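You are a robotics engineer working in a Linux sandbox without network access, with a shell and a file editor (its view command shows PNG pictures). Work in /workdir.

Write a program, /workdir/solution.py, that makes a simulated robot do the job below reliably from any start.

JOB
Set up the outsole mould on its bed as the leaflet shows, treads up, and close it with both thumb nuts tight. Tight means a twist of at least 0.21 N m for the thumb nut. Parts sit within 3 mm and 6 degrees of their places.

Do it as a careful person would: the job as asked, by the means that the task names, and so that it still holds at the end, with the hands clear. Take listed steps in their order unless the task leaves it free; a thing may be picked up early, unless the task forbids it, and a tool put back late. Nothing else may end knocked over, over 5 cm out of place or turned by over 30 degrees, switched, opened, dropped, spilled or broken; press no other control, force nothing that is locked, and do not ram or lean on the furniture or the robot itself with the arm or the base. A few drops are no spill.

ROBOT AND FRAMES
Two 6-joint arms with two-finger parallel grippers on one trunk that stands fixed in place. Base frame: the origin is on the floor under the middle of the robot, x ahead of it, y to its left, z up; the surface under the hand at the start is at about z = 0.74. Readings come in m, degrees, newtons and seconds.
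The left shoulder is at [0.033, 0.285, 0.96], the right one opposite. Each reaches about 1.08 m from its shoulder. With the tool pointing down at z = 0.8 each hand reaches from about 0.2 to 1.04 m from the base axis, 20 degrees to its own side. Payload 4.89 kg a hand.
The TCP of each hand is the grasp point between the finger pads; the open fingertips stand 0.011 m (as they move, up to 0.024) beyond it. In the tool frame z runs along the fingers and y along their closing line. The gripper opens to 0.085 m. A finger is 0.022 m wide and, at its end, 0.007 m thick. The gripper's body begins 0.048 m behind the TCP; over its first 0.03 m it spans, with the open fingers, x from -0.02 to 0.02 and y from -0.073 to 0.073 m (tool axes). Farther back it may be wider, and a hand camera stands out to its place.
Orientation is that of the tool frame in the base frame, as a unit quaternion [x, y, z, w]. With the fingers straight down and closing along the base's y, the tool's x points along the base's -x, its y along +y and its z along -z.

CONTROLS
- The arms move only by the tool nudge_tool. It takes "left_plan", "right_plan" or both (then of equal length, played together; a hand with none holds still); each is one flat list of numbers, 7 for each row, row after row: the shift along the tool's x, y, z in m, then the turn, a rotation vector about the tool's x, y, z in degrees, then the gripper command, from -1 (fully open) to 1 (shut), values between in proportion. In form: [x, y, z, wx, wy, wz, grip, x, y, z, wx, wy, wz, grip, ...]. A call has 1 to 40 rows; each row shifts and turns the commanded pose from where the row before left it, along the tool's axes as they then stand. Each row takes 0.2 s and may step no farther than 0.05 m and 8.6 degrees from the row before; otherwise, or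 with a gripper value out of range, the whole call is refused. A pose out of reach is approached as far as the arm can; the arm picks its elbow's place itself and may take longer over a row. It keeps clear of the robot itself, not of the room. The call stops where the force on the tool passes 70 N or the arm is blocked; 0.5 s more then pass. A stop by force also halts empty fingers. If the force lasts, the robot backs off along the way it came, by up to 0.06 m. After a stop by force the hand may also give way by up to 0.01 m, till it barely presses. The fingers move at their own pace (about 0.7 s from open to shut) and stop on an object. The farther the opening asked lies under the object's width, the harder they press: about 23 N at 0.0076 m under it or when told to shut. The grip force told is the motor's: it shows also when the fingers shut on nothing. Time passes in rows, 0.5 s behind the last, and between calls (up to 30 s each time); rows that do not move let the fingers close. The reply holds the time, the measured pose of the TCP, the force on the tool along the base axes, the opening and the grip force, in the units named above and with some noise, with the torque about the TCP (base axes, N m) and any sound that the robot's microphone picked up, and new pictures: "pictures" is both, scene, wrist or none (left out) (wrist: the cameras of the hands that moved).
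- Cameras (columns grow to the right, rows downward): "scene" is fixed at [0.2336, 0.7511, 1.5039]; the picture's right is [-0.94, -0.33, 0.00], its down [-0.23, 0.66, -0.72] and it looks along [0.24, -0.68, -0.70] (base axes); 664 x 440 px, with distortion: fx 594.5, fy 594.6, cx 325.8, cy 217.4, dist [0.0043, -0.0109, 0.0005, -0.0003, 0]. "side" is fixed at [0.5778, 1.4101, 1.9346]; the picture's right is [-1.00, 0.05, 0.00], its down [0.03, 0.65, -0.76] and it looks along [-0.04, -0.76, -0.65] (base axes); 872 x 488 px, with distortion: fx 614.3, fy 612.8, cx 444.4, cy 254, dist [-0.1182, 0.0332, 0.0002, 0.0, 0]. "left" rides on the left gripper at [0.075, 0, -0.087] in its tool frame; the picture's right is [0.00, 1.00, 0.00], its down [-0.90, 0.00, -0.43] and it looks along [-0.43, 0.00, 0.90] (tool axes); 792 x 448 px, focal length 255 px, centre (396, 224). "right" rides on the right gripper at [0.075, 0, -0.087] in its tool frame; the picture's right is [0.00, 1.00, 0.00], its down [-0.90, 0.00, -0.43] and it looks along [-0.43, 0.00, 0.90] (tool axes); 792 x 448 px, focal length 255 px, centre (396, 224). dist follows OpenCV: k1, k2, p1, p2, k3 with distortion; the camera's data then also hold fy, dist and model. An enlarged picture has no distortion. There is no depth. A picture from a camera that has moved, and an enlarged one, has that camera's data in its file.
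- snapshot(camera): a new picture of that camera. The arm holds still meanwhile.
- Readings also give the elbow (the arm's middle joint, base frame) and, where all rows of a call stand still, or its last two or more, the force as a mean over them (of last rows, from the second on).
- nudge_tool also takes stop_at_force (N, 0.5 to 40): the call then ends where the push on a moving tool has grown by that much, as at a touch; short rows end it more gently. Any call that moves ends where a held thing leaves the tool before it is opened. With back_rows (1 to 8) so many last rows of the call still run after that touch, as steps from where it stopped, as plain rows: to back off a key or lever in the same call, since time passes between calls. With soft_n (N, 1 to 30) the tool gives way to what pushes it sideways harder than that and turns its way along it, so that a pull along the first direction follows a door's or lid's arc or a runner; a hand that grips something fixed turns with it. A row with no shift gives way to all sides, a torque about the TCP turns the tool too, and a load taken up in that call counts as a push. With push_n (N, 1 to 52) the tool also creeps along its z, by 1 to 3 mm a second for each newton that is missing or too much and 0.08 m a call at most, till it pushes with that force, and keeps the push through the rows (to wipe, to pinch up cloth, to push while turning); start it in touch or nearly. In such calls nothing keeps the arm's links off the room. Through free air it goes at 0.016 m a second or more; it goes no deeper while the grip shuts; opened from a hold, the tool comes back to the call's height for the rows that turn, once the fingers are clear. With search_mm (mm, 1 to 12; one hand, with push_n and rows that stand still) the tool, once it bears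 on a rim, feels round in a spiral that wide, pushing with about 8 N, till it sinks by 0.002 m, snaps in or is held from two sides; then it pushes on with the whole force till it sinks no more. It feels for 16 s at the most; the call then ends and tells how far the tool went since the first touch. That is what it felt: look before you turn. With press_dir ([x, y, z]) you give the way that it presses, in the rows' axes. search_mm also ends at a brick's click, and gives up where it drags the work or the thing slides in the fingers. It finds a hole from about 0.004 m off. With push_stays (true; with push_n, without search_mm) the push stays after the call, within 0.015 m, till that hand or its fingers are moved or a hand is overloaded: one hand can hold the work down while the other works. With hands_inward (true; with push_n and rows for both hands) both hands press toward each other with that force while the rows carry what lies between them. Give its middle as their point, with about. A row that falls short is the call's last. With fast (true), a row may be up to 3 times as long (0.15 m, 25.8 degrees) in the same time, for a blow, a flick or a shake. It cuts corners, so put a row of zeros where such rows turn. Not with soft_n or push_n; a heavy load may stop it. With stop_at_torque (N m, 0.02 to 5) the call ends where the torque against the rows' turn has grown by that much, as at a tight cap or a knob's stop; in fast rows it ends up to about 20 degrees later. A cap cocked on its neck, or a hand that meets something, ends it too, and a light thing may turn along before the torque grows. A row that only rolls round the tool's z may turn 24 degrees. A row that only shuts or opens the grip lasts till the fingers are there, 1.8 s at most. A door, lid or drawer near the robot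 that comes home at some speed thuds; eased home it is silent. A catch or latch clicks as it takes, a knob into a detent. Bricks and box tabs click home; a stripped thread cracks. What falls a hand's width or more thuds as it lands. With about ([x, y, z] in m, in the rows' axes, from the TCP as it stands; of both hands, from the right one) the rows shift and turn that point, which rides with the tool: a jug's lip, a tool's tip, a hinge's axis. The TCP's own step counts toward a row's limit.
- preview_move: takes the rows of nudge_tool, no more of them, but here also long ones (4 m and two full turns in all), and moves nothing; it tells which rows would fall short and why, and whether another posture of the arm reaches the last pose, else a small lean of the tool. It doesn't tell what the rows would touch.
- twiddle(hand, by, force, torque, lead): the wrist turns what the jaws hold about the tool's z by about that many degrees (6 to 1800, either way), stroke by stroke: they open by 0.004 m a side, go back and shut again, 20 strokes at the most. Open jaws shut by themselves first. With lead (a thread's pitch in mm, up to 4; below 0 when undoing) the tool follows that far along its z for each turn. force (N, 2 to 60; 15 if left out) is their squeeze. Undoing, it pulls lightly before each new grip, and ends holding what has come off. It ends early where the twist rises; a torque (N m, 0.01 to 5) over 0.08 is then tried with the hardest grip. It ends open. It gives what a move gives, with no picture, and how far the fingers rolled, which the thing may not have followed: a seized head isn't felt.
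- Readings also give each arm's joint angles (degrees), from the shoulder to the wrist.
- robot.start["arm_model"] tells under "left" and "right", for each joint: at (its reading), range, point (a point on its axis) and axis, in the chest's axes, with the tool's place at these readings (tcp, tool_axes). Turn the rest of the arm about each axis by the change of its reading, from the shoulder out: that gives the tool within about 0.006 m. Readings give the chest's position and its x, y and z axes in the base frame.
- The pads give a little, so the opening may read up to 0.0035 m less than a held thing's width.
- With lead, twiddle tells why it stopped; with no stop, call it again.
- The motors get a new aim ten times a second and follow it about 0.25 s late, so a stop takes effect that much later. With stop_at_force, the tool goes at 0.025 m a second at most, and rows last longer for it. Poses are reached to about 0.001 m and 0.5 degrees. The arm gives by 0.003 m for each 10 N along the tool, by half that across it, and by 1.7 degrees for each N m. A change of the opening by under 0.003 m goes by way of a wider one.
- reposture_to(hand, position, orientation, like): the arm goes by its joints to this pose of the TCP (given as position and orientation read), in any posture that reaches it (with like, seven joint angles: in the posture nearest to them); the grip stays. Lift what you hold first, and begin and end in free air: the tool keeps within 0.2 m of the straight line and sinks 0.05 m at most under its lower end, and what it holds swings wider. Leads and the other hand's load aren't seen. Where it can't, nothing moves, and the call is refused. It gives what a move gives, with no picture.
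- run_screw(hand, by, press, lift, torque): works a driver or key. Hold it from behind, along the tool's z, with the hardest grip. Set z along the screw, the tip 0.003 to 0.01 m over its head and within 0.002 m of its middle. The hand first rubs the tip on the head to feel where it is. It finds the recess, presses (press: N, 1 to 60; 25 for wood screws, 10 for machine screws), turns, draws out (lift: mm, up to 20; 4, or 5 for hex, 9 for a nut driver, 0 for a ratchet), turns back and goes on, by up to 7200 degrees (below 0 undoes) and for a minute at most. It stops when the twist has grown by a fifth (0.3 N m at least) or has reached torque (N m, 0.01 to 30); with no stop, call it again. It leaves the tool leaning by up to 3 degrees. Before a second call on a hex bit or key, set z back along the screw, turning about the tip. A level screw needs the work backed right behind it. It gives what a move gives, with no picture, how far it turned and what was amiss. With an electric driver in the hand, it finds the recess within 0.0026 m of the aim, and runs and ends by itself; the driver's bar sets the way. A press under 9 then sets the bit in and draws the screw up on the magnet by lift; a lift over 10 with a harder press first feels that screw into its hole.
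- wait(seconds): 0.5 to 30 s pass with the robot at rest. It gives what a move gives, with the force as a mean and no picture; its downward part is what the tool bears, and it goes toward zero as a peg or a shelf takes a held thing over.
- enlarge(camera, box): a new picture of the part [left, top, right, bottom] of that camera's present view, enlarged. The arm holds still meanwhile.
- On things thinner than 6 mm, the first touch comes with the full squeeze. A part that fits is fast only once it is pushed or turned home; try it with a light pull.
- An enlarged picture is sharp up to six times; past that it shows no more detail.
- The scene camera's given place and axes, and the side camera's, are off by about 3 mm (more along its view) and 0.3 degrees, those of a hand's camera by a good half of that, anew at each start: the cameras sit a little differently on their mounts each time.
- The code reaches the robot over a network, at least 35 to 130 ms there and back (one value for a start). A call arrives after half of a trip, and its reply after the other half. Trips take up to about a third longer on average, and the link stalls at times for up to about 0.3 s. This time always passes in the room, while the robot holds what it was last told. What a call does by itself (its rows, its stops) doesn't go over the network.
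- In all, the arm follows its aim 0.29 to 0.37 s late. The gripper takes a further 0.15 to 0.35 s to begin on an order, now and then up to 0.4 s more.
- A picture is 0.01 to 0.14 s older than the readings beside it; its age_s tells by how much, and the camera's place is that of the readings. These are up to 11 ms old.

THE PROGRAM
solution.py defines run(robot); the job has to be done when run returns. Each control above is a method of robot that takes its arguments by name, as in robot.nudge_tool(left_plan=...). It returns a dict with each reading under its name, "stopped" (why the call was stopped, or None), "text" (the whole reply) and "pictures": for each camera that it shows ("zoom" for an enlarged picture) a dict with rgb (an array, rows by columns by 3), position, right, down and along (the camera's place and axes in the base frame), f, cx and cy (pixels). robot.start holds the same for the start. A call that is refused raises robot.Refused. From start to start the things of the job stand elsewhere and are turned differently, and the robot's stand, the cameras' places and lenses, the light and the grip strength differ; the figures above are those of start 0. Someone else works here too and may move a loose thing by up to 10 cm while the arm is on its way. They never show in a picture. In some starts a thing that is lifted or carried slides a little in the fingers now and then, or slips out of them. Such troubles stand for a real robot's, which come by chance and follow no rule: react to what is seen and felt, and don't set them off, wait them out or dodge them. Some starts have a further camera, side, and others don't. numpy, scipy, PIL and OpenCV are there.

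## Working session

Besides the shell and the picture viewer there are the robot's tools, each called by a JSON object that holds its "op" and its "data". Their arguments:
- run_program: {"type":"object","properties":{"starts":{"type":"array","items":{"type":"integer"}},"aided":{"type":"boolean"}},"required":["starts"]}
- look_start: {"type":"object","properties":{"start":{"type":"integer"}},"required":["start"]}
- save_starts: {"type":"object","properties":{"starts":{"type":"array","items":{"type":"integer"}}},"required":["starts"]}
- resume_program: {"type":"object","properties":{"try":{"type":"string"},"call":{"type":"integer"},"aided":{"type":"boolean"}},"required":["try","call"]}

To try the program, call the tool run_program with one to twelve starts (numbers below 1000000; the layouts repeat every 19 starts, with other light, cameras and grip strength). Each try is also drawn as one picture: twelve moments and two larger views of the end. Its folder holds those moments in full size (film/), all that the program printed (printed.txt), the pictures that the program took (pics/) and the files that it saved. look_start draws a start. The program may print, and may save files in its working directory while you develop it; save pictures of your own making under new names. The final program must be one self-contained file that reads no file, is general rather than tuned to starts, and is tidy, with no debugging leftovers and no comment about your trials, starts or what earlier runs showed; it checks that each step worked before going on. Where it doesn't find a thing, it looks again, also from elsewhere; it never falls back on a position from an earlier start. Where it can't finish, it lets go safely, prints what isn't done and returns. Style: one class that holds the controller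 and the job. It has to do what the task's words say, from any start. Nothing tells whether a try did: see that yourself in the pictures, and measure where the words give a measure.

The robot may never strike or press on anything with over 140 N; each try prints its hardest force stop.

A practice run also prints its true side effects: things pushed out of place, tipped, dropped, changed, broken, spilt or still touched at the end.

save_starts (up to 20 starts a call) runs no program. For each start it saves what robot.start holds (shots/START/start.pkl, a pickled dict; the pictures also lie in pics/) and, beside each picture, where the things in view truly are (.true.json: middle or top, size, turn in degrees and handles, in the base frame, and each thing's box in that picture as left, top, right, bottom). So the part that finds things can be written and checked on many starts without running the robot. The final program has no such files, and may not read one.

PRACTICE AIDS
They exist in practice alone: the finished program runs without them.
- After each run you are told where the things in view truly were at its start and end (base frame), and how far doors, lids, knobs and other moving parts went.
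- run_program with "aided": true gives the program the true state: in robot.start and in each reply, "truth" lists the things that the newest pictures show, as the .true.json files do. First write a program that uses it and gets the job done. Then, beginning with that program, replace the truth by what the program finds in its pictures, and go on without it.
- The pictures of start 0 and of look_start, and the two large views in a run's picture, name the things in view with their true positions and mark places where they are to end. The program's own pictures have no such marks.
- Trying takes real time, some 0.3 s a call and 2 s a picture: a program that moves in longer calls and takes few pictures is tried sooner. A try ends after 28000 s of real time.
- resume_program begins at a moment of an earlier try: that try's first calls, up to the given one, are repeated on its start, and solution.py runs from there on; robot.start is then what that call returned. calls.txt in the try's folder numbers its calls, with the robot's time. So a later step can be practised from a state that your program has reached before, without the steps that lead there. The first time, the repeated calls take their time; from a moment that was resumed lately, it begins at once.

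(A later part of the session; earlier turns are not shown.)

```bash
cd /workdir; cat src/e_setter.py
```

```text
class MouldSetter:
    """The controller and the job. One hand works at a time while the other waits at the side."""

    def __init__(self, robot):
        self.robot, self.reading = robot, robot.start
        self.hand, self.opening = "right", OPEN
        self.mounts = dict.fromkeys(SIDE, CAMERA_MOUNT)
        self.bed = pose((0.57, 0, TABLE), (0, 0, -90))
        self.parts = []
        self.held, self.hold = None, None

    # ------------------------------------------------------------ moving

    @property
    def tool(self):
        matrix = pose(self.reading[f"{self.hand}_position"])
        matrix[:3, :3] = Rotation.from_quat(self.reading[f"{self.hand}_orientation"]).as_matrix()
        return matrix

    def play(self, path, **options):
        """Runs the tool through the poses; tells whether it got to the end without a stop."""
        steps = [inverse(a) @ b for a, b in zip([self.tool] + path, path)]
        rows = [[*step[:3, 3], *turn_of(step), 1 - 2 * self.opening / OPEN] for step in steps]
        for first in range(0, len(rows), 40):
            plan = {f"{self.hand}_plan": np.ravel(rows[first:first + 40]).tolist()}
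            self.reading = self.robot.nudge_tool(**plan, **options)
            if self.reading["stopped"]:
                return False
        return True

    def obstacles(self, hand, without=None):
        parts = [(part.shape, part.pose) for part in self.parts if part is not without and part is not self.held]
        fixtures = [(shape, self.bed @ matrix) for shape, matrix in FIXTURES]
        return parts + fixtures + [(BED, self.bed), (WAITING_HAND, pose(WAITING_PLACE * (1, -SIDE[hand], 1)))]

    def room(self, hand, tools, spheres, obstacles):
        """For each tool pose: the gap from the spheres to the nearest thing, how much reach or distance from
        the walls is left, and the last joint's angle."""
        centres = np.einsum("nij,sj->nsi", tools[:, :3, :3], spheres[:, :3]) + tools[:, None, :3, 3]
        reach, roll, wrist = arm_posture(hand, tools)
        centres, radii = np.concatenate([centres, wrist], 1), np.r_[spheres[:, 3], np.full(3, WRIST_RADIUS)]
        local = apply(inverse(self.bed), centres)
        walls = (np.minimum(SIDE_WALL - local[..., 0], BACK_WALL - local[..., 1]) - radii).min(1)
        gaps = np.full(centres.shape[:2], 0.03)
        for shape, matrix in obstacles:
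            low, high = (bound(apply(matrix, shape.hull), axis=0) for bound in (np.min, np.max))
            margin = radii[:, None] + 0.03
            near = ((centres > low - margin) & (centres < high + margin)).all(2)
            if near.any():
                distance = distance_to(shape, matrix, centres[near]) - np.broadcast_to(radii, near.shape)[near]
                gaps[near] = np.minimum(gaps[near], distance)
        return gaps.min(1), np.minimum(reach, walls), roll

    def moving_spheres(self):
        """The spheres of the working hand and of what it holds."""
        spheres = hand_spheres(self.opening if self.held is None else self.reading[f"{self.hand}_width"])
        if self.held is None:
            return spheres
        hull = apply(self.hold, self.held.shape.hull)
        return np.vstack([spheres, np.c_[hull, np.full(len(hull), MM)]])

    def inward(self, tool):
        """The tool pose drawn in from the walls and the leaflet."""
        local = inverse(self.bed) @ tool
        local[:2, 3] = np.minimum(local[:2, 3], (0.3, -0.02))
        return self.bed @ local

    def route(self, goal):
        """A free way to the goal that keeps the last joint in its range, or None."""
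        start, spheres, obstacles = self.tool, self.moving_spheres(), self.obstacles(self.hand)
        gaps, spare, _ = self.room(self.hand, np.array([start, goal]), spheres, obstacles)
        least_gap, least_spare = min(0.012, gaps.min() - MM), min(0.0, spare[0] - MM)
        top = max(start[2, 3], goal[2, 3])
        leave, arrive = raised(start, top - start[2, 3]), raised(goal, top - goal[2, 3])
        middle = tool_pose(self.inward(pose((leave[:3, 3] + arrive[:3, 3]) / 2))[:3, 3], yaw_and_lean(start)[0])
        ways = [(start, goal), (start, leave, arrive, goal), (start, leave, middle, arrive, goal),
                (start, leave, self.inward(leave), self.inward(arrive), arrive, goal)]
        for way, extra_turn in product(ways, (0, 360, -360)):
            legs = enumerate(zip(way, way[1:]), 1)
            path = [at for leg, ends in legs for at in glide(*ends, extra_turn * (leg == (len(way) + 1) // 2))]
            gaps, spare, roll = self.room(self.hand, np.array([start] + path + [goal]), spheres, obstacles)
            if gaps.min() >= least_gap and spare.min() >= least_spare and np.abs(np.diff(roll)).max() < 90 \
                    and np.abs(roll[1:]).max() < max(ROLL_RANGE + 2, abs(roll[0])):
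                return path
        return None

    def travel(self, goal):
        """Goes to the goal through free air and comes to rest there."""
        path = self.route(goal)
        if path is None:
            raise RuntimeError("there is no free way for the hand")
        if not self.play(path + [goal] * 2):
            raise RuntimeError(f"the move was {self.reading['stopped']}")

    def use(self, hand):
        """Makes this the working hand; the other one goes to wait at its side."""
        if hand != self.hand:
            self.withdraw()
            self.hand = hand

    def withdraw(self):
        self.opening = OPEN
        self.travel(tool_pose(WAITING_PLACE * (1, SIDE[self.hand], 1)))

    # ------------------------------------------------------------ looking

    def view(self, points=None, margin=0.008):
        """A picture from the working hand, enlarged so that it just shows the points."""
        lens = self.robot.start["pictures"][self.hand]
        size = np.array(lens["rgb"].shape[1::-1])
        low, high = np.zeros(2), size
        if points is not None:
            wide = Record(camera=self.tool @ self.mounts[self.hand], f=lens["f"], centre=(lens["cx"], lens["cy"]))
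            pixels = project(wide, points)
            border = margin * wide.f / np.linalg.norm(points - wide.camera[:3, 3], axis=1).min()
            low, high = np.clip(pixels.min(0) - border, 0, size), np.clip(pixels.max(0) + border, 0, size)
        extent = np.floor(size * max(1 / 6, *((high - low) / size)))
        corner = np.clip(np.round((low + high - extent) / 2), 0, size - extent)
        frame = [int(value) for value in (*corner, *(corner + extent))]
        picture = self.robot.enlarge(camera=self.hand, box=frame)["pictures"]["zoom"]
        tool = self.tool
        axes = np.c_[picture["right"], picture["down"], picture["along"]]
        tool[:3, :3] = Rotation.from_matrix(axes @ CAMERA_MOUNT[:3, :3].T).as_matrix()
        return Record(rgb=picture["rgb"], f=picture["f"], centre=np.array([picture["cx"], picture["cy"]]) - 0.5,
                      hand=self.hand, tool=tool, camera=tool @ self.mounts[self.hand],
                      opening=self.reading[f"{self.hand}_width"], blurred={})

    def can_hover(self, hand, tools):
        gaps, spare, roll = self.room(hand, np.array(tools), hand_spheres(OPEN), self.obstacles(hand))
        return (gaps > 0.012) & (spare > 0.01) & (np.abs(roll) < ROLL_RANGE)

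    def find_bed(self):
        for x, y in ((0.62, 0.03), (0.75, 0.03), (0.5, 0.03), (0.62, -0.12), (0.62, 0.2)):
            self.travel(tool_pose((x, y, 1.08)))
            views = [self.view()]
            guesses = [fit(views, BED, guess, spread_of((20, 20, 5), (0.01, 0.01, 30)), reaches=(6, 4, 3, 2, 1.2))
                       for guess in candidates(views, BED, pose((0, 0, TABLE)), (0.35, -0.35, 1.0, 0.35), 3)]
            scores = [agreement(views, BED, guess) for guess in guesses]
            if scores and max(scores) > 0.35:
                self.bed = guesses[np.argmax(scores)]
                return
        raise RuntimeError("the bed was not found")

    def calibrate(self):
        """Measures the bed and both hand cameras together, from views that differ in turn, lean and distance."""
        views = []
        for hand in SIDE:
            self.use(hand)
            for yaw, pitch, distance, aside in CALIBRATION_VIEWS:
                tool = viewpoint(apply(self.bed, (0, 0, BED_TOP * MM)), SIDE[hand] * yaw, pitch, distance, aside)
                if self.can_hover(hand, [tool])[0]:
                    self.travel(tool)
                    views.append(self.view(apply(self.bed, BED.points)))
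        self.bed, self.mounts = calibrate(views, self.bed)
        if agreement(views, BED, self.bed) < 0.5:
            raise RuntimeError("the bed could not be measured")

    def survey(self):
        """Looks over the whole table and finds all loose parts anew."""
        views = []
        for hand in (self.hand, *(set(SIDE) - {self.hand})):
            self.use(hand)
            for x, y in SURVEY_SPOTS:
                views += self.overview(apply(self.bed, (-SIDE[hand] * x, y, 0)))
        self.parts = [part for part in self.parts if part.seat is not None]
        x, y = self.bed[:2, 3]
        self.identify(views, (x - 0.37, y - 0.58, x + 0.37, y + 0.53))

    def overview(self, spot):
        """A picture of the table round the spot, if the hand can get there."""
        tools = [viewpoint(spot, 0, 0, 0.33), viewpoint(spot, 0, -15, 0.35), viewpoint(spot, 0, -30, 0.38)]
        free = self.can_hover(self.hand, tools)
        if not free.any():
            return []
        self.travel(tools[np.argmax(free)])
        return [self.view(spot + np.array([(-0.12, 0, 0), (0.12, 0, 0)]))]

    def missing(self):
        """The shapes of the parts whose places are not known, each as often as it is missing."""
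        shapes = [seat.shape for seat in SEATS]
        for part in self.parts:
            shapes.pop([shape is part.shape for shape in shapes].index(True))
        return shapes

    def is_vacant(self, shape, matrix):
        core = apply(matrix, [(0, 0, shape.height / 2)] if shape.round else shape.patches * (1, 1, 0.5))
        return all(distance_to(other, at, core).mean() > MM for other, at in self.obstacles(self.hand))

    def identify(self, views, area):
        """Finds the missing parts in the views: first upright on the table, then lying."""
        for tipped in (False, True):
            pool = []
            for shape in {shape.name: shape for shape in self.missing()}.values():
                if tipped and not shape.round:
                    continue
                rest = pose((0, 0, TABLE + shape.barrels[0][0]), (90, 0, 0)) if tipped else pose((0, 0, TABLE))
                for guess in candidates(views, shape, rest, area, 80 if shape.round else 10):
                    near = showing(views, shape, guess)
                    if near and self.is_vacant(shape, guess):
                        found = fit(near, shape, guess)
                        if tipped or has_colour(near, shape, found):
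                            pool.append((agreement(near, shape, found), Record(shape=shape, pose=found, seat=None)))
            for score, part in sorted(pool, key=lambda entry: -entry[0]):
                wanted = any(shape is part.shape for shape in self.missing())
                if score > 0.5 and wanted and self.is_vacant(part.shape, part.pose):
                    self.parts.append(part)

    # ------------------------------------------------------------ planning

    def hover(self, tool, spheres):
        """The tool pose raised until the spheres pass over all that lies on the table."""
        tops = [apply(part.pose, part.shape.hull)[:, 2].max() for part in self.parts if part is not self.held]
        return raised(tool, max(TABLE + STUD_TOP * MM, *tops) + 0.018 - lowest_point(tool, spheres))

    def rate(self, hand, tools, openings, obstacles):
        """How unwelcome each tool pose is for work with the fingers between those openings; inf if impossible."""
        tools = np.array(tools)
        spheres = np.vstack([hand_spheres(opening) for opening in openings])
        gaps, spare, roll = self.room(hand, tools, spheres, obstacles)
        spare = np.minimum(spare, self.room(hand, raised(tools, 0.1), spheres[:1], [])[1])
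        cost = np.maximum(0, 1 - gaps / 0.01) * 3 + np.maximum(0, 1 - spare / 0.06) + np.abs(roll) / 400
        clear = np.array([lowest_point(tool, spheres) for tool in tools]) > TABLE + 0.5 * MM
        return np.where(clear & (gaps > 0.8 * MM) & (spare > 0.004) & (np.abs(roll) < ROLL_RANGE), cost, np.inf)

    def picks(self, part):
        """The possible grasps of the part, the best first."""
        options, obstacles = [], self.obstacles(self.hand, part)
        ways = list(grasps(part.shape, part.pose))
        for hand, width, slack in product(SIDE, {way[1] for way in ways}, (0.016, 0.008)):
            tools, _, costs = zip(*(way for way in ways if way[1] == width))
            opening = min(OPEN, width + slack)
            costs = costs + self.rate(hand, tools, (width, opening), self.obstacles(hand, part))
            options += [Record(hand=hand, tool=tool, width=width, opening=opening, hold=inverse(tool) @ part.pose,
                               cost=cost + 0.3 * (hand != self.hand) + 0.008 / slack)
                        for tool, cost in zip(tools, costs) if cost < np.inf]
        return sorted(options, key=lambda option: option.cost)

    def placing(self, part, grasp, target, upright=False):
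        """The best of the part's poses at the target for that grasp, and how unwelcome it is."""
        poses = equivalents(part.shape, target)
        tools = [at @ inverse(grasp.hold) for at in poses]
        leans = np.array([180 - lean_of(tool) for tool in tools])
        costs = self.rate(grasp.hand, tools, (grasp.width, grasp.width + RELEASE), self.obstacles(grasp.hand, part))
        costs = np.where(leans < (4 if upright else 62), costs + leans / 15, np.inf)
        return poses[np.argmin(costs)], costs.min()

    def target(self, seat):
        """Where the seat is, going by the part that it is in, if any."""
        base = next((part.pose @ inverse(part.shape.home) for part in self.parts if part.shape is seat.on), self.bed)
        return base @ seat.pose

    def direct_plan(self, part, seat):
        """The best grasp that both picks the part up and sets it in the seat, or None."""
        best, target = None, raised(self.target(seat), seat.drop)
        for grasp in self.picks(part):
            if best is not None and grasp.cost >= best.cost - 1:
                break
            grasp.goal, cost = self.placing(part, grasp, target, upright=seat.shape is NUT)
            grasp.cost += cost
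            if grasp.cost < (np.inf if best is None else best.cost):
                best = grasp
        return best

    def free_spots(self, part):
        """Upright poses for the part on clear table, the nearest to it first."""
        grid = np.array(list(product(np.arange(-0.4, 0.41, 0.04), np.arange(-0.28, 0.13, 0.04), [0.0])))
        spots = sorted(apply(self.bed, grid), key=lambda spot: np.linalg.norm(spot - part.pose[:3, 3]))
        obstacles = self.obstacles(self.hand, part)
        for spot, yaw in product(spots, [0] if part.shape.round else range(0, 360, 30)):
            matrix = pose((*spot[:2], TABLE), (0, 0, yaw))
            points = apply(matrix, np.vstack([part.shape.hull[::2], np.zeros(3)]))
            if all(distance_to(shape, at, points).min() > 0.04 for shape, at in obstacles):
                yield matrix

    def relay_plan(self, part, seat):
        """A grasp that takes the part to a free spot from where it can be set in the seat, or None."""
        grasps_here, lying = self.picks(part), part.pose
        for spot in self.free_spots(part) if grasps_here else []:
            for grasp in grasps_here[:12]:
                grasp.goal, cost = self.placing(part, grasp, spot)
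                if cost < 5:
                    part.pose = spot
                    onward = self.direct_plan(part, seat)
                    part.pose = lying
                    if onward is not None and onward.cost < 6:
                        return grasp
                    break
        return None

    # ------------------------------------------------------------ handling

    def settle(self, goal):
        """Corrects what the arm fell short by."""
        for _ in range(3):
            if apart(self.tool, goal) < 0.3 * MM and np.linalg.norm(turn_of(inverse(goal) @ self.tool)) < 0.2:
                break
            self.play([goal] * 2)

    def feel(self, goal, force, step=0.005):
        """Moves slowly toward the goal; tells whether it got there without a touch."""
        return self.play(glide(self.tool, goal, step=step, step_degrees=2) + [goal], stop_at_force=force)

    def set_opening(self, opening):
        self.opening = opening
        self.play([self.tool] * 2)

    def rise(self):
        """Lifts the hand, and what it holds, straight up into free air."""
        goal = self.hover(self.tool, self.moving_spheres())
        if goal[2, 3] > self.tool[2, 3] + MM:
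            self.play(glide(self.tool, goal, step=0.012) + [goal] * 2)

    def look_at(self, part):
        return self.view(apply(part.pose, part.shape.hull), margin=0.012)

    def pick(self, part, grasp):
        self.use(grasp.hand)
        self.opening = grasp.opening
        self.travel(self.hover(grasp.tool, hand_spheres(grasp.opening)))
        views = [self.look_at(part)]
        seen = fit(views, part.shape, part.pose)
        score = agreement(views, part.shape, seen)
        print("seen", score, apart(seen, part.pose))
        if score < 0.4:
            self.parts = [other for other in self.parts if other is not part]
            raise RuntimeError(f"the {part.shape.name} is no longer where it was")
        part.pose = seen
        tool = part.pose @ inverse(grasp.hold)
        if not self.feel(tool, 4):
            raise RuntimeError("the fingers met something on the way down")
        self.settle(tool)
        self.set_opening(0)
        if abs(self.reading[f"{self.hand}_width"] - grasp.width + 0.001) > 0.004:
            raise RuntimeError(f"the {part.shape.name} is not between the fingers")
        self.held, self.hold = part, inverse(self.tool) @ part.pose
        self.rise()
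        self.check_hold()

    def check_hold(self):
        """Measures how the held part sits in the fingers."""
        part = self.held
        part.pose = self.tool @ self.hold
        views = [self.look_at(part)]
        tool = views[0].tool
        seen = fit(views, part.shape, tool @ self.hold, spread_of((0.5, 0.5, 0.3), (0.3, 0.5, 0.5)), tool)
        print("hold", agreement(views, part.shape, seen), (inverse(tool) @ seen)[:3, 3] / MM - self.hold[:3, 3] / MM,
              turn_of(inverse(tool) @ seen @ inverse(self.hold)))
        self.hold = inverse(tool) @ seen

    def put(self, goal, entry, force):
        """Carries the held part to the goal and lowers it; gives how far above the goal it came to rest."""
        self.travel(self.hover(goal @ inverse(self.hold), self.moving_spheres()))
        self.check_hold()
        tool = goal @ inverse(self.hold)
        if self.feel(raised(tool, entry + 0.003), 4):
            self.settle(raised(tool, entry + 0.003))
            self.feel(raised(tool, -0.003 if force else 0), force or 4, step=0.002)
        return (self.tool @ self.hold)[2, 3] - goal[2, 3]

    def release(self):
        self.held.pose = self.tool @ self.hold
        self.held = None
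        self.set_opening(min(OPEN, self.reading[f"{self.hand}_width"] + RELEASE))
        self.rise()

    def tighten(self):
        for _ in range(5):
            self.reading = self.robot.twiddle(hand=self.hand, by=1800, force=15, torque=0.3, lead=1.25)
            if self.reading["stopped"]:
                break

    def inspect(self, part, target):
        """Measures the part near the target from two sides; tells whether it sits there."""
        views, centre = [], apply(target, (0, 0, part.shape.height))
        yaw = yaw_and_lean(self.tool)[0]
        self.opening = OPEN
        for aside in (-0.06, 0.06):
            self.travel(viewpoint(centre, yaw, 0, 0.2, aside))
            views.append(self.view(apply(target, part.shape.hull)))
        part.pose = fit(views, part.shape, target, spread_of((2, 2, 2), (2, 2, 2)))
        error = inverse(target) @ part.pose
        print("seat", part.shape.name, agreement(views, part.shape, part.pose), error[:3, 3] / MM, turn_of(error))
        return True

    # ------------------------------------------------------------ the job

    def set_part(self, seat):
        for _ in range(4):
            loose = [part for part in self.parts if part.shape is seat.shape and part.seat is None]
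            if not loose:
                self.survey()
                continue
            plans = [(part, self.direct_plan(part, seat)) for part in loose]
            part, grasp = min(plans, key=lambda plan: np.inf if plan[1] is None else plan[1].cost)
            if grasp is None:
                grasp = self.relay_plan(part, seat)
                self.pick(part, grasp)
                print("down", self.put(grasp.goal, 0, 3))
                self.release()
                continue
            self.pick(part, grasp)
            short = self.put(raised(grasp.goal, seat.entry if seat.shape is NUT else 0), 0 if seat.shape is NUT else seat.entry - seat.drop, 0 if seat.drop else 8)
            print("put", seat.shape.name, short / MM)
            if seat.shape is NUT:
                self.tighten()
            self.release()
            if self.inspect(part, self.target(seat)):
                part.seat = seat
                return

    def run(self):
        self.use("left")
        self.find_bed()
        self.calibrate()
        self.survey()
        for seat in SEATS:
            self.set_part(seat)
        self.withdraw()


def run(robot):
    MouldSetter(robot).run()
```

```bash
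cd /workdir; cat dev/tail.py dev/util.py; ls dev runs; cat runs/009_start0/printed.txt | head -80; df -h /workdir
```

```text
# ---- development logging
import pickle as _pk, time as _time, traceback as _tb
np.set_printoptions(precision=2, suppress=True, linewidth=200)
_LOG = []
_say = print
_file = open('log.txt', 'w')
def _note(*a):
    _say(*a, file=_file, flush=True)
def print(*a):
    _note('SAID', *a)
_JOB = []
def _fmt(a):
    if isinstance(a, np.ndarray) and a.shape == (4, 4):
        return '<%s %s>' % (np.round(a[:3, 3] * 1e3, 1), np.round(turn_of(a), 1) if a[2, 2] > 0 else np.round(np.r_[yaw_and_lean(a)[0], yaw_and_lean(a)[1][:2]], 1))
    if isinstance(a, Record) and hasattr(a, 'shape'):
        return a.shape.name + (_fmt(a.pose) if hasattr(a, 'pose') else '')
    if isinstance(a, Record) and hasattr(a, 'solids'):
        return a.name
    if isinstance(a, Record) and hasattr(a, 'rgb'):
        return 'view%d' % a.number
    if isinstance(a, Record):
        return '{' + ' '.join(k + '=' + _fmt(v) for k, v in vars(a).items()) + '}'
    if isinstance(a, (list, tuple)):
        return '[' + ', '.join(_fmt(x) for x in a[:4]) + (' ...%d' % len(a) if len(a) > 4 else '') + ']'
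    if isinstance(a, float):
        return '%.4f' % a
    if isinstance(a, np.ndarray) and a.size > 8:
        return 'array'
    return str(a)
_depth = [0]
class _Spy:
    def __init__(s, robot):
        s.robot, s.start, s.Refused, s.n = robot, robot.start, robot.Refused, 0
    def __getattr__(s, name):
        def call(**kw):
            s.n += 1
            r = getattr(s.robot, name)(**kw)
            j = _JOB[0]; h = j.hand
            if name != 'enlarge':
                extra = {k: v for k, v in kw.items() if not k.endswith('_plan')}
                rows = len(kw.get(h + '_plan', [])) // 7
                t = pose(r[h + '_position']); t[:3, :3] = Rotation.from_quat(r[h + '_orientation']).as_matrix()
                _note('  ' * _depth[0] + '#%d t=%.1f %s %s %d %s -> %s w=%.1f g=%.0f F=%s T=%s %s' % (s.n, r['time_s'], name[:5], h[0], rows, extra or '', _fmt(t), r[h + '_width'] * 1e3, r[h + '_gripper_force'], r.get(h + '_mean force', r[h + '_contact_force']), r[h + '_torque'], (r['stopped'] or '')[:160]))
                other = {k: v for k, v in r.items() if not k.startswith(('left', 'right', 'chest')) and k not in ('time_s', 'stopped', 'text', 'pictures', 'truth')}
                if other or name == 'twiddle' or 'search_mm' in kw:
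                    _note('  ' * _depth[0] + '   ', other, [l for l in r['text'].split('\n') if not l.startswith(('left', 'right', 'chest', 'time_s'))])
            if r.get('truth'):
                _TRUTH[:] = [r['truth']]
            return r
        return call
_TRUTH = []
def _wrap(name):
    f = getattr(MouldSetter, name)
    def g(self, *a, **k):
        _note('  ' * _depth[0] + name, *[_fmt(x) for x in a], *['%s=%s' % (n, _fmt(v)) for n, v in k.items()])
        _depth[0] += 1
        t = _time.process_time()
        try:
            r = f(self, *a, **k)
        finally:
            _depth[0] -= 1
        if r is not None or _time.process_time() - t > 2:
            _note('  ' * _depth[0] + '=', name, _fmt(r), '(%.1fs)' % (_time.process_time() - t) if _time.process_time() - t > 2 else '')
        return r
    setattr(MouldSetter, name, g)
_QUIET = set('play obstacles room moving_spheres inward route view can_hover tool travel use withdraw settle set_opening feel hover rate missing is_vacant placing target picks free_spots look_at overview'.split())
for _n, _f in list(vars(MouldSetter).items()):
    if callable(_f) and not _n.startswith('_') and _n not in _QUIET:
        _wrap(_n)
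_view = MouldSetter.view
def _v(self, *a, **k):
    _TRUTH[:] = []
    v = _view(self, *a, **k)
    v.number = len(_LOG)
    import inspect
    _LOG.append(dict(jpg=cv2.imencode('.png', v.rgb)[1], f=v.f, centre=v.centre, hand=v.hand, tool=v.tool, camera=v.camera, opening=v.opening,
                     call=self.robot.n, by=[fr.function for fr in inspect.stack()[1:12] if fr.function != 'g'], bed=self.bed, truth=list(_TRUTH),
                     parts=[(p.shape.name, p.pose) for p in self.parts], held=(self.held.shape.name, self.hold) if self.held else None))
    _note('  ' * _depth[0] + '#%d view%d' % (self.robot.n, v.number))
    return v
MouldSetter.view = _v
_init = MouldSetter.__init__
def _i(self, robot):
    _JOB[:] = [self]
    _init(self, robot)
MouldSetter.__init__ = _i
_run = run
def run(robot):
    try:
        _run(_Spy(robot))
    except Exception:
        _note(_tb.format_exc()); _say(_tb.format_exc()[-600:])
    j = _JOB[0]
    _note('bed', _fmt(j.bed), {h: _fmt(inverse(CAMERA_MOUNT) @ m) for h, m in j.mounts.items()})
    _pk.dump(dict(views=_LOG, bed=j.bed, mounts=j.mounts, parts=[(p.shape.name, p.pose) for p in j.parts]), open('log.pkl', 'wb'))
from lib import *
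import pickle, time, json, glob
def mkview(p, tool=None, opening=0.085, err=np.eye(4)):
    cam=np.eye(4); cam[:3,:3]=np.c_[p['right'],p['down'],p['along']]; cam[:3,3]=p['position']
    u,_,vt=np.linalg.svd(cam[:3,:3]); cam[:3,:3]=u@vt
    t=cam@inverse(CAMERA_MOUNT)
    if tool is not None: t[:3,3]=tool
    return Record(rgb=p['rgb'],f=p['f'],centre=np.array([p['cx'],p['cy']])-0.5,camera=t@CAMERA_MOUNT@err,tool=t,opening=opening,blurred={})
def truth(s):
    T={}
    for f in sorted(glob.glob(f'/workdir/shots/{s}/pics/*.true.json')):
        for t in json.load(open(f))['things']: T[(t['name'],tuple(t['centre']))]=t
    return list(T.values())
def yaw(m): return np.degrees(np.arctan2(m[1,0],m[0,0]))
def draw(view, items, scale=1, reach=1.5e-3):
    im=cv2.resize(view.rgb[...,::-1].copy(),None,fx=scale,fy=scale,interpolation=cv2.INTER_CUBIC)
    for shape,m in items:
        p,a,o,sh=find_edges(view,shape,m,reach)
        for q,oo in zip(project(view,p),o):
            c=(0,0,255) if not np.isfinite(oo) else (0,255,0) if abs(oo)<0.6e-3 else (0,255,255)
            cv2.circle(im,tuple(np.round((q+0.5)*scale-0.5).astype(int)),1,c,-1)
    return im
def load(run):
    d=pickle.load(open(glob.glob(f'/workdir/runs/{run}/log.pkl')[0],'rb'))
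    V=[]
    for k,v in enumerate(d['views']):
        r=Record(**v,blurred={},number=k); r.rgb=cv2.imdecode(v['jpg'],1); V.append(r)
    return d,V
def sheet(ims,cols,name='/tmp/a.png',scale=1):
    ims=[cv2.resize(i,(int(792*scale),int(448*scale)),interpolation=cv2.INTER_AREA) for i in ims]
    while len(ims)%cols: ims.append(ims[0]*0)
    cv2.imwrite(name,np.vstack([np.hstack(ims[i:i+cols]) for i in range(0,len(ims),cols)]))
np.set_printoptions(precision=2,suppress=True,linewidth=200)
RUNS=['007_start%d'%s for s in (1,5,10,17)]+['008_start%d'%s for s in (0,2,3,4,6,7,8,9,11,12,13,14)]
TN={'heel insert':'heel tread insert','arch insert':'arch tread insert','toe insert':'toe tread insert','blue side ring':'side ring','yellow side ring':'side ring','lid':'mould lid'}
SH={s.shape.name:s.shape for s in SEATS}
class R0:
    Refused=Exception
    start=pickle.load(open('/workdir/shots/0/start.pkl','rb'))
dev:
base.py
cal0.pkl
lay_007_start1.pkl
lay_007_start10.pkl
lay_007_start17.pkl
lay_007_start5.pkl
lay_008_start0.pkl
lay_008_start11.pkl
lay_008_start12.pkl
lay_008_start13.pkl
lay_008_start14.pkl
lay_008_start2.pkl
lay_008_start3.pkl
lay_008_start4.pkl
lay_008_start6.pkl
lay_008_start7.pkl
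lay_008_start8.pkl
lay_008_start9.pkl
lib.py
m1.py
m2.py
m2b.py
m3.py
m4.py
m5.py
m6.py
m7.py
m8.py
mk.sh
pocket.npy
rim.npy
t1.py
t2.py
t3.py
t4.py
t5.py
t6.py
t7.py
t8.py
t9.py
tail.py
treads.npy
util.py
vis0.py
x0.npy
xa.npy
xb.npy
xc.npy

runs:
002_start0
003_start0
004_start0
005_start0
006_start0
007_start1
007_start10
007_start17
007_start5
008_start0
008_start11
008_start12
008_start13
008_start14
008_start2
008_start3
008_start4
008_start6
008_start7
008_start8
008_start9
009_start0
009_start2
Filesystem      Size  Used Avail Use% Mounted on
/dev/vda        252G  1.8G   80G   3% /
```

```bash
cd /workdir; ls runs/009_start0; grep -n "SAID" runs/009_start0/log.txt | cut -c1-170; tail -n 120 runs/009_start0/log.txt | cut -c1-330
```

```text
calls.txt
film.png
log.pkl
log.txt
printed.txt
solution.py
80:SAID seen 0.8935185185185186 0.000158652081330018
90:SAID hold 0.8548387096774194 [-0.1   0.59 -0.2 ] [ 0.02 -0.04  0.18]
95:SAID hold 0.9623655913978495 [ 0.14 -0.01 -0.15] [0.05 0.09 0.02]
103:SAID put heel insert 0.24812492615156057
113:SAID seat heel insert 0.9229074889867841 [-0.52 -0.43  0.42] [-0.03 -0.1   0.13]
122:SAID seen 0.9041666666666667 0.00029263055847344305
132:SAID hold 0.8990825688073394 [ 0.02 -0.21 -0.24] [-0.01  0.41  0.13]
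137:SAID hold 0.956799591002045 [ 0.09 -0.   -0.31] [-0.03 -0.34 -0.03]
145:SAID put toe insert 0.4663226819835442
155:SAID seat toe insert 0.9578313253012047 [0.16 0.67 0.26] [-0.26 -0.13 -0.26]
163:SAID seen 0.9950731263454582 0.0003377760336591873
173:SAID hold 0.9374486783994318 [ 0.12 -0.11 -0.15] [ 0.   -0.43  0.05]
178:SAID hold 0.978747878138122 [ 0.05  0.02 -0.17] [-0.02 -0.18 -0.01]
186:SAID put arch insert 0.5029209558388148
196:SAID seat arch insert 0.935672514619883 [-1.33  0.33 -0.22] [-0.32  1.45 -0.02]
204:SAID seen 0.9038461538461539 0.00018860695306248211
214:SAID hold 0.9 [0.42 0.51 0.12] [-0.01 -0.03  0.  ]
219:SAID hold 0.9032258064516129 [0.1  0.07 0.05] [-0.01 -0.    0.  ]
226:SAID put size button -0.8362283371480261
236:SAID seat size button 0.4411764705882353 [-0.43 -0.28  0.22] [0.   0.72 0.01]
250:SAID seen 0.8902439024390244 0.0002530769521837353
260:SAID hold 0.7446808510638298 [ 0.06  0.09 -0.02] [-0.02  0.1   0.  ]
265:SAID hold 0.723404255319149 [ 0.03  0.02 -0.02] [-0.    0.09  0.  ]
273:SAID put guide pin 2.6422614084253837
283:SAID seat guide pin 0.6219512195121951 [0.23 0.38 1.55] [ 0.73 -0.09  0.  ]
295:SAID seen 0.7926829268292683 0.00030010774432013594
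305:SAID hold 0.6078431372549019 [-0.06  0.67 -0.03] [-0.    0.04 -0.  ]
310:SAID hold 0.6666666666666666 [ 0.06 -0.02 -0.  ] [0.03 0.05 0.  ]
318:SAID put guide pin 3.1457909076823
328:SAID seat guide pin 0.6341463414634146 [-0.3   0.62  1.54] [ 0.38 -0.1   0.  ]
338:SAID seen 0.8192771084337349 0.00011971751728133625
348:SAID hold 0.7843137254901961 [ 0.14  0.9  -0.  ] [-0.05  0.08 -0.  ]
353:SAID hold 0.7058823529411765 [ 0.04 -0.01 -0.03] [0.01 0.09 0.  ]
359:SAID put guide pin 3.0304667523348705
369:SAID seat guide pin 0.6807228915662651 [ 0.06 -0.02  0.36] [ 0.   -0.06  0.  ]
377:SAID seen 0.8414634146341463 0.0005040149270641296
387:SAID hold 0.5106382978723404 [0.07 0.51 0.02] [-0.04 -0.05 -0.  ]
392:SAID hold 0.7021276595744681 [-0.04  0.11 -0.05] [-0.01  0.12 -0.  ]
400:SAID put guide pin 2.938007556875566
410:SAID seat guide pin 0.6646341463414634 [-0.23  0.13  0.42] [ 0.2   0.08 -0.  ]
418:SAID seen 0.8296943231441049 0.0007980404494263689
428:SAID hold 0.8895027624309392 [ 0.32  0.22 -0.12] [0.06 0.14 0.14]
433:SAID hold 0.9157303370786517 [ 0.08 -0.18 -0.  ] [0.03 0.06 0.01]
441:SAID put blue side ring 1.0297258014033694
451:SAID seat blue side ring 0.8501118568232662 [-0.35  0.02  0.88] [ 0.18  0.09 -0.26]
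459:SAID seen 0.9692982456140351 0.00026367384125881415
469:SAID hold 0.8876404494382022 [-0.3   0.83 -0.09] [ 0.02 -0.   -0.34]
474:SAID hold 0.9217877094972067 [0.1  0.16 0.1 ] [-0.02  0.13 -0.06]
482:SAID put yellow side ring 1.1454542363650289
492:SAID seat yellow side ring 0.8803611738148984 [0.78 0.66 1.04] [ 0.36 -0.1  -0.07]
501:SAID seen 0.8541033434650456 0.00047686804096538476
511:SAID hold 0.8257575757575758 [-0.09 -0.27  0.18] [-0.34  0.11 -0.17]
516:SAID hold 0.8358778625954199 [-0.02 -0.09 -0.07] [-0.14 -0.01  0.07]
524:SAID put lid 0.894109338330562
534:SAID seat lid 0.8408450704225352 [-0.71  0.7   0.7 ] [0.78 0.1  0.04]
542:SAID seen 0.9078947368421053 0.00021980696498953263
552:SAID hold 0.9491525423728814 [ 0.07 -0.05  0.06] [-0.01  0.02  0.  ]
557:SAID hold 0.95 [0.   0.03 0.05] [-0.   -0.04  0.  ]
564:SAID put sprue bush 0.28572480837629755
574:SAID seat sprue bush 0.9803921568627451 [-0.09  0.68 -0.19] [-0.59  0.04 -0.  ]
585:SAID seen 0.9032258064516129 0.0002358309794287125
595:SAID hold 0.927536231884058 [-0.01  0.73  0.04] [ 0.02 -0.05 -0.  ]
600:SAID hold 0.9714285714285714 [0.02 0.14 0.06] [ 0.01 -0.02 -0.  ]
607:SAID put thumb nut -3.796082726787331
624:SAID seat thumb nut 0.8602150537634409 [ 0.06 -0.29  0.58] [-0.46 -0.11 -0.1 ]
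632:SAID seen 0.9139784946236559 0.0005332959232632297
642:SAID hold 0.9295774647887324 [0.09 0.98 0.09] [0.02 0.01 0.  ]
647:SAID hold 0.9859154929577465 [0.04 0.18 0.07] [0.   0.02 0.  ]
654:SAID put thumb nut -2.6417594499537067
669:SAID seat thumb nut 0.9243243243243243 [0.02 0.19 2.59] [ 0.24  0.16 -0.15]
      #317 t=575.1 nudge l 12  -> <[572.4  60.7 871.2] [-30.3   0.8  -0.6]> w=22.1 g=23 F=[0.01, 0.21, -0.53] T=[0.01, -0.01, -0.01] 
      check_hold
        #318 view88
SAID hold 0.95 [0.   0.03 0.05] [-0.   -0.04  0.  ]
      #319 t=578.3 nudge l 12 {'stop_at_force': 4} -> <[571.   59.9 829.4] [-29.7   0.6  -0.5]> w=22.1 g=23 F=[-0.2, 0.4, -0.9] T=[0.02, 0.0, 0.0] 
      #320 t=579.4 nudge l 2  -> <[569.7  60.4 829.5] [-29.7   1.   -0.9]> w=22.1 g=23 F=[0.4, -0.2, -1.3] T=[-0.02, -0.01, -0.01] 
      #321 t=580.4 nudge l 2  -> <[570.8  60.8 829.3] [-29.7   0.6  -0.5]> w=22.1 g=23 F=[-0.1, 0.2, 0.6] T=[-0.03, 0.01, -0.02] 
      #322 t=581.5 nudge l 2  -> <[571.1  59.6 829.1] [-30.2   1.3  -0.5]> w=22.1 g=23 F=[-0.4, 0.8, -0.2] T=[0.01, 0.0, 0.01] 
      #323 t=584.1 nudge l 10 {'stop_at_force': 8} -> <[570.9  60.7 819.9] [-29.7   1.   -0.9]> w=22.1 g=23 F=[-1.2, 1.9, 7.1] T=[-0.04, 0.05, 0.03] 
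    = put 0.0003 
SAID put sprue bush 0.28572480837629755
    release
      #324 t=586.0 nudge l 2  -> <[570.9  60.7 819.9] [-29.5   1.   -0.9]> w=32.4 g=0 F=[0.01, -0.14, 0.14] T=[-0.01, -0.02, 0.02] 
      rise
        #325 t=588.3 nudge l 8  -> <[571.   61.2 857. ] [-29.7   0.6  -0.5]> w=32.4 g=0 F=[-0.11, 0.22, -0.14] T=[-0.01, -0.03, 0.01] 
    inspect sprue bush<[571.2  61.3 785.2] [-0.2 -1.  30.1]> <[570.8  61.2 784.9] [  0.7  -0.5 -90. ]>
      #326 t=590.3 nudge l 7  -> <[634.5  93.6 914.4] [-29.7   0.3  -0.4]> w=84.9 g=0 F=[0.11, 0.39, 0.06] T=[0.04, 0.02, 0.01] 
      #327 view89
      #328 t=592.5 nudge l 7  -> <[575.  -10.2 913.4] [-29.7  -0.3   0.3]> w=84.9 g=0 F=[0.11, -0.22, -0.01] T=[0.0, 0.01, 0.01] 
      #329 view90
SAID seat sprue bush 0.9803921568627451 [-0.09  0.68 -0.19] [-0.59  0.04 -0.  ]
    = inspect True 
  set_part thumb nut<[-118.    0.   52.] [0. 0. 0.]>
    direct_plan thumb nut<[ 448.1 -265.2  740. ] [ 0. -0. -3.]> thumb nut<[-118.    0.   52.] [0. 0. 0.]>
    = direct_plan {hand=right tool=<[ 448.1 -265.2  769.8] [-3.  0. -0.]> width=0.0294 opening=0.0454 hold=<[-0.  -0.  29.8] [-0. -0. -0.]> cost=2.4201 goal=<[570.2 118.5 791.1] [ 0. -0. 30.]>} 
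    direct_plan thumb nut<[ 681.9 -190.5  740. ] [-0.  -0.   5.8]> thumb nut<[-118.    0.   52.] [0. 0. 0.]>
    = direct_plan {hand=right tool=<[ 681.9 -190.5  769.8] [ 5.8 -0.  -0. ]> width=0.0294 opening=0.0454 hold=<[-0.   0.  29.8] [-0.  0. -0.]> cost=2.4119 goal=<[570.2 118.5 791.1] [ 0. -0. 30.]>} 
    pick thumb nut<[ 681.9 -190.5  740. ] [-0.  -0.   5.8]> {hand=right tool=<[ 681.9 -190.5  769.8] [ 5.8 -0.  -0. ]> width=0.0294 opening=0.0454 hold=<[-0.   0.  29.8] [-0.  0. -0.]> cost=2.4119 goal=<[570.2 118.5 791.1] [ 0. -0. 30.]>}
      #330 t=597.5 nudge l 16  -> <[330.4 390.1 999.9] [-0.2 -0.1 -0.2]> w=84.9 g=0 F=[-0.1, 0.54, 0.05] T=[0.03, -0.02, -0.01] 
      #331 t=601.2 nudge r 15  -> <[ 681.8 -191.7  857.7] [ 5.6 -0.3  0. ]> w=45.2 g=0 F=[0.28, 0.07, 0.0] T=[0.01, -0.02, 0.03] 
      #332 view91
SAID seen 0.9032258064516129 0.0002358309794287125
      #333 t=606.1 nudge r 21 {'stop_at_force': 4} -> <[ 681.6 -189.3  769.7] [21.3  0.2 -0. ]> w=45.2 g=0 F=[-0.1, -0.5, 0.6] T=[0.05, 0.03, 0.03] 
      #334 t=607.2 nudge r 2  -> <[ 681.7 -190.1  769.6] [21.3  0.2 -0. ]> w=45.2 g=0 F=[0.1, -0.5, -0.7] T=[0.0, 0.0, -0.03] 
      #335 t=608.2 nudge r 2  -> <[ 682.3 -190.9  769.7] [21.8 -0.4 -0. ]> w=45.2 g=0 F=[-0.2, 0.6, 0.2] T=[-0.03, 0.01, -0.03] 
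      #336 t=609.3 nudge r 2  -> <[ 681.8 -189.9  770.7] [21.3  0.2 -0. ]> w=45.2 g=0 F=[-0.1, 0.0, -0.1] T=[0.03, 0.01, 0.03] 
      #337 t=610.8 nudge r 2  -> <[ 681.8 -190.   770.7] [21.3  0.2 -0. ]> w=28.4 g=23 F=[-0.13, -0.09, 0.22] T=[0.0, 0.01, -0.02] 
      rise
        #338 t=614.0 nudge r 13  -> <[ 681.1 -191.1  867.8] [21.3  0.2 -0. ]> w=28.4 g=22 F=[0.03, 0.13, -0.62] T=[-0.01, -0.01, 0.0] 
      check_hold
        #339 view92
SAID hold 0.927536231884058 [-0.01  0.73  0.04] [ 0.02 -0.05 -0.  ]
    put <[570.2 118.5 804.7] [ 0. -0. 30.]> 0 8
      #340 t=617.4 nudge r 13  -> <[571.9 119.4 866.5] [29.4  0.5 -0. ]> w=28.4 g=23 F=[-0.11, 0.17, -0.41] T=[0.0, 0.01, -0.01] 
      check_hold
        #341 view93
SAID hold 0.9714285714285714 [0.02 0.14 0.06] [ 0.01 -0.02 -0.  ]
      #342 t=620.0 nudge r 9 {'stop_at_force': 4} -> <[570.4 118.2 838.6] [29.9 -0.1  0.1]> w=28.4 g=23 F=[-0.3, 0.1, -0.3] T=[-0.03, 0.05, 0.02] 
      #343 t=621.0 nudge r 2  -> <[571.3 118.1 838.6] [30.4  0.4  0. ]> w=28.4 g=23 F=[-0.4, -0.7, -0.3] T=[0.03, -0.01, 0.01] 
      #344 t=622.1 nudge r 2  -> <[570.8 119.2 838.3] [29.9  0.4  0. ]> w=28.4 g=23 F=[0.1, 0.2, 0.4] T=[-0.03, -0.01, 0.0] 
      #345 t=623.1 nudge r 2  -> <[570.2 118.1 839.1] [29.9  0.4  0. ]> w=28.4 g=23 F=[0.6, 0.8, -0.9] T=[-0.02, 0.02, 0.01] 
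      #346 t=625.2 nudge r 7 {'stop_at_force': 8} -> <[570.7 118.4 831.7] [29.9  0.1  0.2]> w=28.4 g=23 F=[-1.5, 0.6, -0.5] T=[0.01, 0.04, -0.02] 
    = put -0.0038 
SAID put thumb nut -3.796082726787331
    tighten
      #347 t=689.9 twidd r 0 {'hand': 'right', 'by': 1800, 'force': 15, 'torque': 0.3, 'lead': 1.25} -> <[570.8 118.1 828.8] [-110.     0.1   -0.6]> w=43.8 g=0 F=[-0.79, -0.16, -0.04] T=[-0.03, -0.02, 0.0] 
          {'fingers rolled': 1040.0, 'strokes': 7} ['fingers rolled: 1040.0', 'strokes: 7']
      #348 t=752.9 twidd r 0 {'hand': 'right', 'by': 1800, 'force': 15, 'torque': 0.3, 'lead': 1.25} -> <[570.2 118.4 825.8] [-110.    -0.8   -0.8]> w=43.8 g=0 F=[-0.18, -0.15, -0.05] T=[0.0, -0.02, -0.01] 
          {'fingers rolled': 900.0, 'strokes': 6} ['fingers rolled: 900.0', 'strokes: 6']
      #349 t=802.0 twidd r 0 {'hand': 'right', 'by': 1800, 'force': 15, 'torque': 0.3, 'lead': 1.25} -> <[570.2 118.3 824.6] [-18.3  -0.8   0.6]> w=43.8 g=0 F=[0.23, -0.02, -0.06] T=[-0.03, 0.0, -0.01] it turns too hard, or the strokes slip, at about 0.20 N m
          {'fingers rolled': 423.0, 'strokes': 5} ['fingers rolled: 423.0', 'strokes: 5', 'stopped: it turns too hard, or the strokes slip, at about 0.20 N m']
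    release
      #350 t=803.4 nudge r 2  -> <[570.3 118.3 824.6] [-18.3  -0.8   0.6]> w=54.3 g=0 F=[0.04, -0.12, 0.11] T=[0.0, 0.03, 0.02] 
      rise
        #351 t=805.5 nudge r 7  -> <[570.1 118.5 856.9] [-18.3  -0.8   0.6]> w=54.3 g=0 F=[0.19, 0.18, 0.05] T=[0.05, -0.02, 0.02] 
    inspect thumb nut<[569.5 118.3 793.8] [ -0.9   0.7 -18.3]> <[570.2 118.5 791.1] [  0.   0. -90.]>
      #352 t=807.6 nudge r 7  -> <[626.1 163.1 917.5] [-18.3   0.2   0.1]> w=85.2 g=0 F=[-0.06, -0.08, -0.22] T=[-0.03, -0.02, 0.0] 
      #353 view94
      #354 t=809.7 nudge r 7  -> <[589.8  48.9 917.1] [-18.3  -0.1  -0.1]> w=85.2 g=0 F=[-0.34, -0.06, -0.15] T=[-0.01, 0.01, -0.01] 
      #355 view95
SAID seat thumb nut 0.8602150537634409 [ 0.06 -0.29  0.58] [-0.46 -0.11 -0.1 ]
    = inspect True 
  set_part thumb nut<[118.   0.  52.] [0. 0. 0.]>
    direct_plan thumb nut<[ 448.1 -265.2  740. ] [ 0. -0. -3.]> thumb nut<[118.   0.  52.] [0. 0. 0.]>
    = direct_plan {hand=right tool=<[ 448.1 -265.2  769.8] [-3.  0. -0.]> width=0.0294 opening=0.0454 hold=<[-0.  -0.  29.8] [-0. -0. -0.]> cost=1.9499 goal=<[ 570.1 -117.5  791.1] [ 0. -0. 15.]>} 
    pick thumb nut<[ 448.1 -265.2  740. ] [ 0. -0. -3.]> {hand=right tool=<[ 448.1 -265.2  769.8] [-3.  0. -0.]> width=0.0294 opening=0.0454 hold=<[-0.  -0.  29.8] [-0. -0. -0.]> cost=1.9499 goal=<[ 570.1 -117.5  791.1] [ 0. -0. 15.]>}
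      #356 t=813.4 nudge r 13  -> <[ 449.1 -265.2  857.9] [-2.9  0.1  0.1]> w=45.3 g=0 F=[0.2, -0.45, -0.22] T=[0.03, 0.01, 0.01] 
      #357 view96
SAID seen 0.9139784946236559 0.0005332959232632297
      #358 t=818.4 nudge r 21 {'stop_at_force': 4} -> <[ 448.2 -265.8  769.8] [11.1 -0.2  0.1]> w=45.3 g=0 F=[0.3, -0.2, -0.1] T=[0.0, 0.0, -0.01] 
      #359 t=819.4 nudge r 2  -> <[ 446.8 -265.3  769.9] [11.1 -0.  -0.5]> w=45.3 g=0 F=[-0.7, -0.2, -0.1] T=[0.03, 0.04, 0.01] 
      #360 t=820.5 nudge r 2  -> <[ 448.1 -265.   769.9] [11.1 -0.2  0.1]> w=45.3 g=0 F=[-0.1, -1.0, -0.3] T=[-0.03, 0.01, -0.03] 
      #361 t=821.8 nudge r 2  -> <[ 448.1 -265.3  768.7] [11.1  0.3  0.2]> w=45.3 g=0 F=[0.1, -0.1, 0.0] T=[-0.01, -0.02, 0.0] 
      #362 t=823.8 nudge r 2  -> <[ 447.7 -264.   768.9] [11.1  0.3  0.2]> w=28.7 g=23 F=[-0.06, -0.1, 0.1] T=[0.0, -0.01, 0.03] 
      rise
        #363 t=827.1 nudge r 13  -> <[ 447.6 -265.   866. ] [11.1  0.3  0.2]> w=28.7 g=22 F=[0.27, -0.26, -0.64] T=[0.0, 0.0, 0.01] 
      check_hold
        #364 view97
SAID hold 0.9295774647887324 [0.09 0.98 0.09] [0.02 0.01 0.  ]
    put <[ 570.1 -117.5  804.7] [ 0. -0. 15.]> 0 8
      #365 t=829.6 nudge r 9  -> <[ 569.2 -116.9  866.4] [14.8  0.2 -0.1]> w=28.7 g=22 F=[0.17, 0.32, -0.4] T=[0.0, 0.0, -0.01] 
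      check_hold
        #366 view98
SAID hold 0.9859154929577465 [0.04 0.18 0.07] [0.   0.02 0.  ]
      #367 t=832.2 nudge r 9 {'stop_at_force': 4} -> <[ 571.6 -118.   837.8] [15.3  0.1  0.5]> w=28.7 g=23 F=[-0.6, 0.1, -0.8] T=[0.03, -0.02, -0.02] 
      #368 t=833.2 nudge r 2  -> <[ 570.5 -117.5  836.7] [14.8  0.6  0. ]> w=28.7 g=23 F=[0.0, -0.6, -1.1] T=[0.01, 0.02, 0.0] 
      #369 t=834.3 nudge r 2  -> <[ 570.8 -118.4  836.5] [15.3  0.1 -0. ]> w=28.7 g=23 F=[0.4, 0.3, -0.4] T=[0.0, 0.0, 0.0] 
      #370 t=835.4 nudge r 2  -> <[ 570.3 -117.2  836.2] [14.8  0.1  0.5]> w=28.7 g=22 F=[0.4, -0.4, -0.8] T=[0.01, 0.03, -0.04] 
      #371 t=837.2 nudge r 6 {'stop_at_force': 8} -> <[ 570.  -117.9  831.1] [14.8  0.6  0.2]> w=28.7 g=23 F=[0.2, -0.6, -1.1] T=[-0.03, -0.01, -0.01] 
    = put -0.0026 
SAID put thumb nut -2.6417594499537067
    tighten
      #372 t=902.0 twidd r 0 {'hand': 'right', 'by': 1800, 'force': 15, 'torque': 0.3, 'lead': 1.25} -> <[ 570.1 -117.7  828.4] [-134.6   -0.     0.5]> w=44.1 g=0 F=[0.22, -0.2, 0.03] T=[0.02, 0.01, 0.0] 
          {'fingers rolled': 1050.0, 'strokes': 7} ['fingers rolled: 1050.0', 'strokes: 7']
      #373 t=974.0 twidd r 0 {'hand': 'right', 'by': 1800, 'force': 15, 'torque': 0.3, 'lead': 1.25} -> <[ 570.1 -117.9  826.7] [-0.8  0.5 -0.3]> w=44.1 g=0 F=[0.07, 0.02, 0.08] T=[-0.02, -0.02, -0.01] it turns too hard, or the strokes slip, at about 0.24 N m
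          {'fingers rolled': 567.0, 'strokes': 8} ['fingers rolled: 567.0', 'strokes: 8', 'stopped: it turns too hard, or the strokes slip, at about 0.24 N m']
    release
      #374 t=975.5 nudge r 2  -> <[ 570.1 -117.9  826.7] [-0.8  0.5 -0.3]> w=54.2 g=0 F=[0.34, -0.25, 0.14] T=[-0.01, -0.01, -0.02] 
      rise
        #375 t=977.5 nudge r 7  -> <[ 569.8 -118.1  856.5] [-0.8  0.5 -0.3]> w=54.2 g=0 F=[-0.11, 0.01, 0.18] T=[-0.03, -0.01, 0.02] 
    inspect thumb nut<[ 570.  -117.6  797.6] [ 0.2 -0.5 -0.9]> <[ 570.1 -117.5  791.1] [  0.   0. -90.]>
      #376 t=979.6 nudge r 7  -> <[610.5 -57.5 916.6] [-0.8  0.2  0.1]> w=85.3 g=0 F=[-0.22, 0.22, 0.41] T=[0.0, 0.01, -0.01] 
      #377 view99
      #378 t=981.9 nudge r 8  -> <[ 608.8 -177.8  917. ] [-0.8 -0.2 -0.1]> w=85.3 g=0 F=[-0.01, -0.06, -0.05] T=[0.0, 0.01, -0.01] 
      #379 view100
SAID seat thumb nut 0.9243243243243243 [0.02 0.19 2.59] [ 0.24  0.16 -0.15]
    = inspect True 
  #380 t=985.5 nudge r 14  -> <[ 329.1 -390.   999.7] [-0.3  0.  -0.1]> w=85.3 g=0 F=[-0.02, -0.3, 0.19] T=[-0.01, 0.0, -0.03] 
= run None (67.2s)
bed <[570.1   0.5 739.1] [  0.   0. -90.]> {'left': '<[-0.4 -0.9  5.5] [-0.1 -0.  -0. ]>', 'right': '<[0.5 0.9 3.1] [-0.  -0.   0.1]>'}
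```

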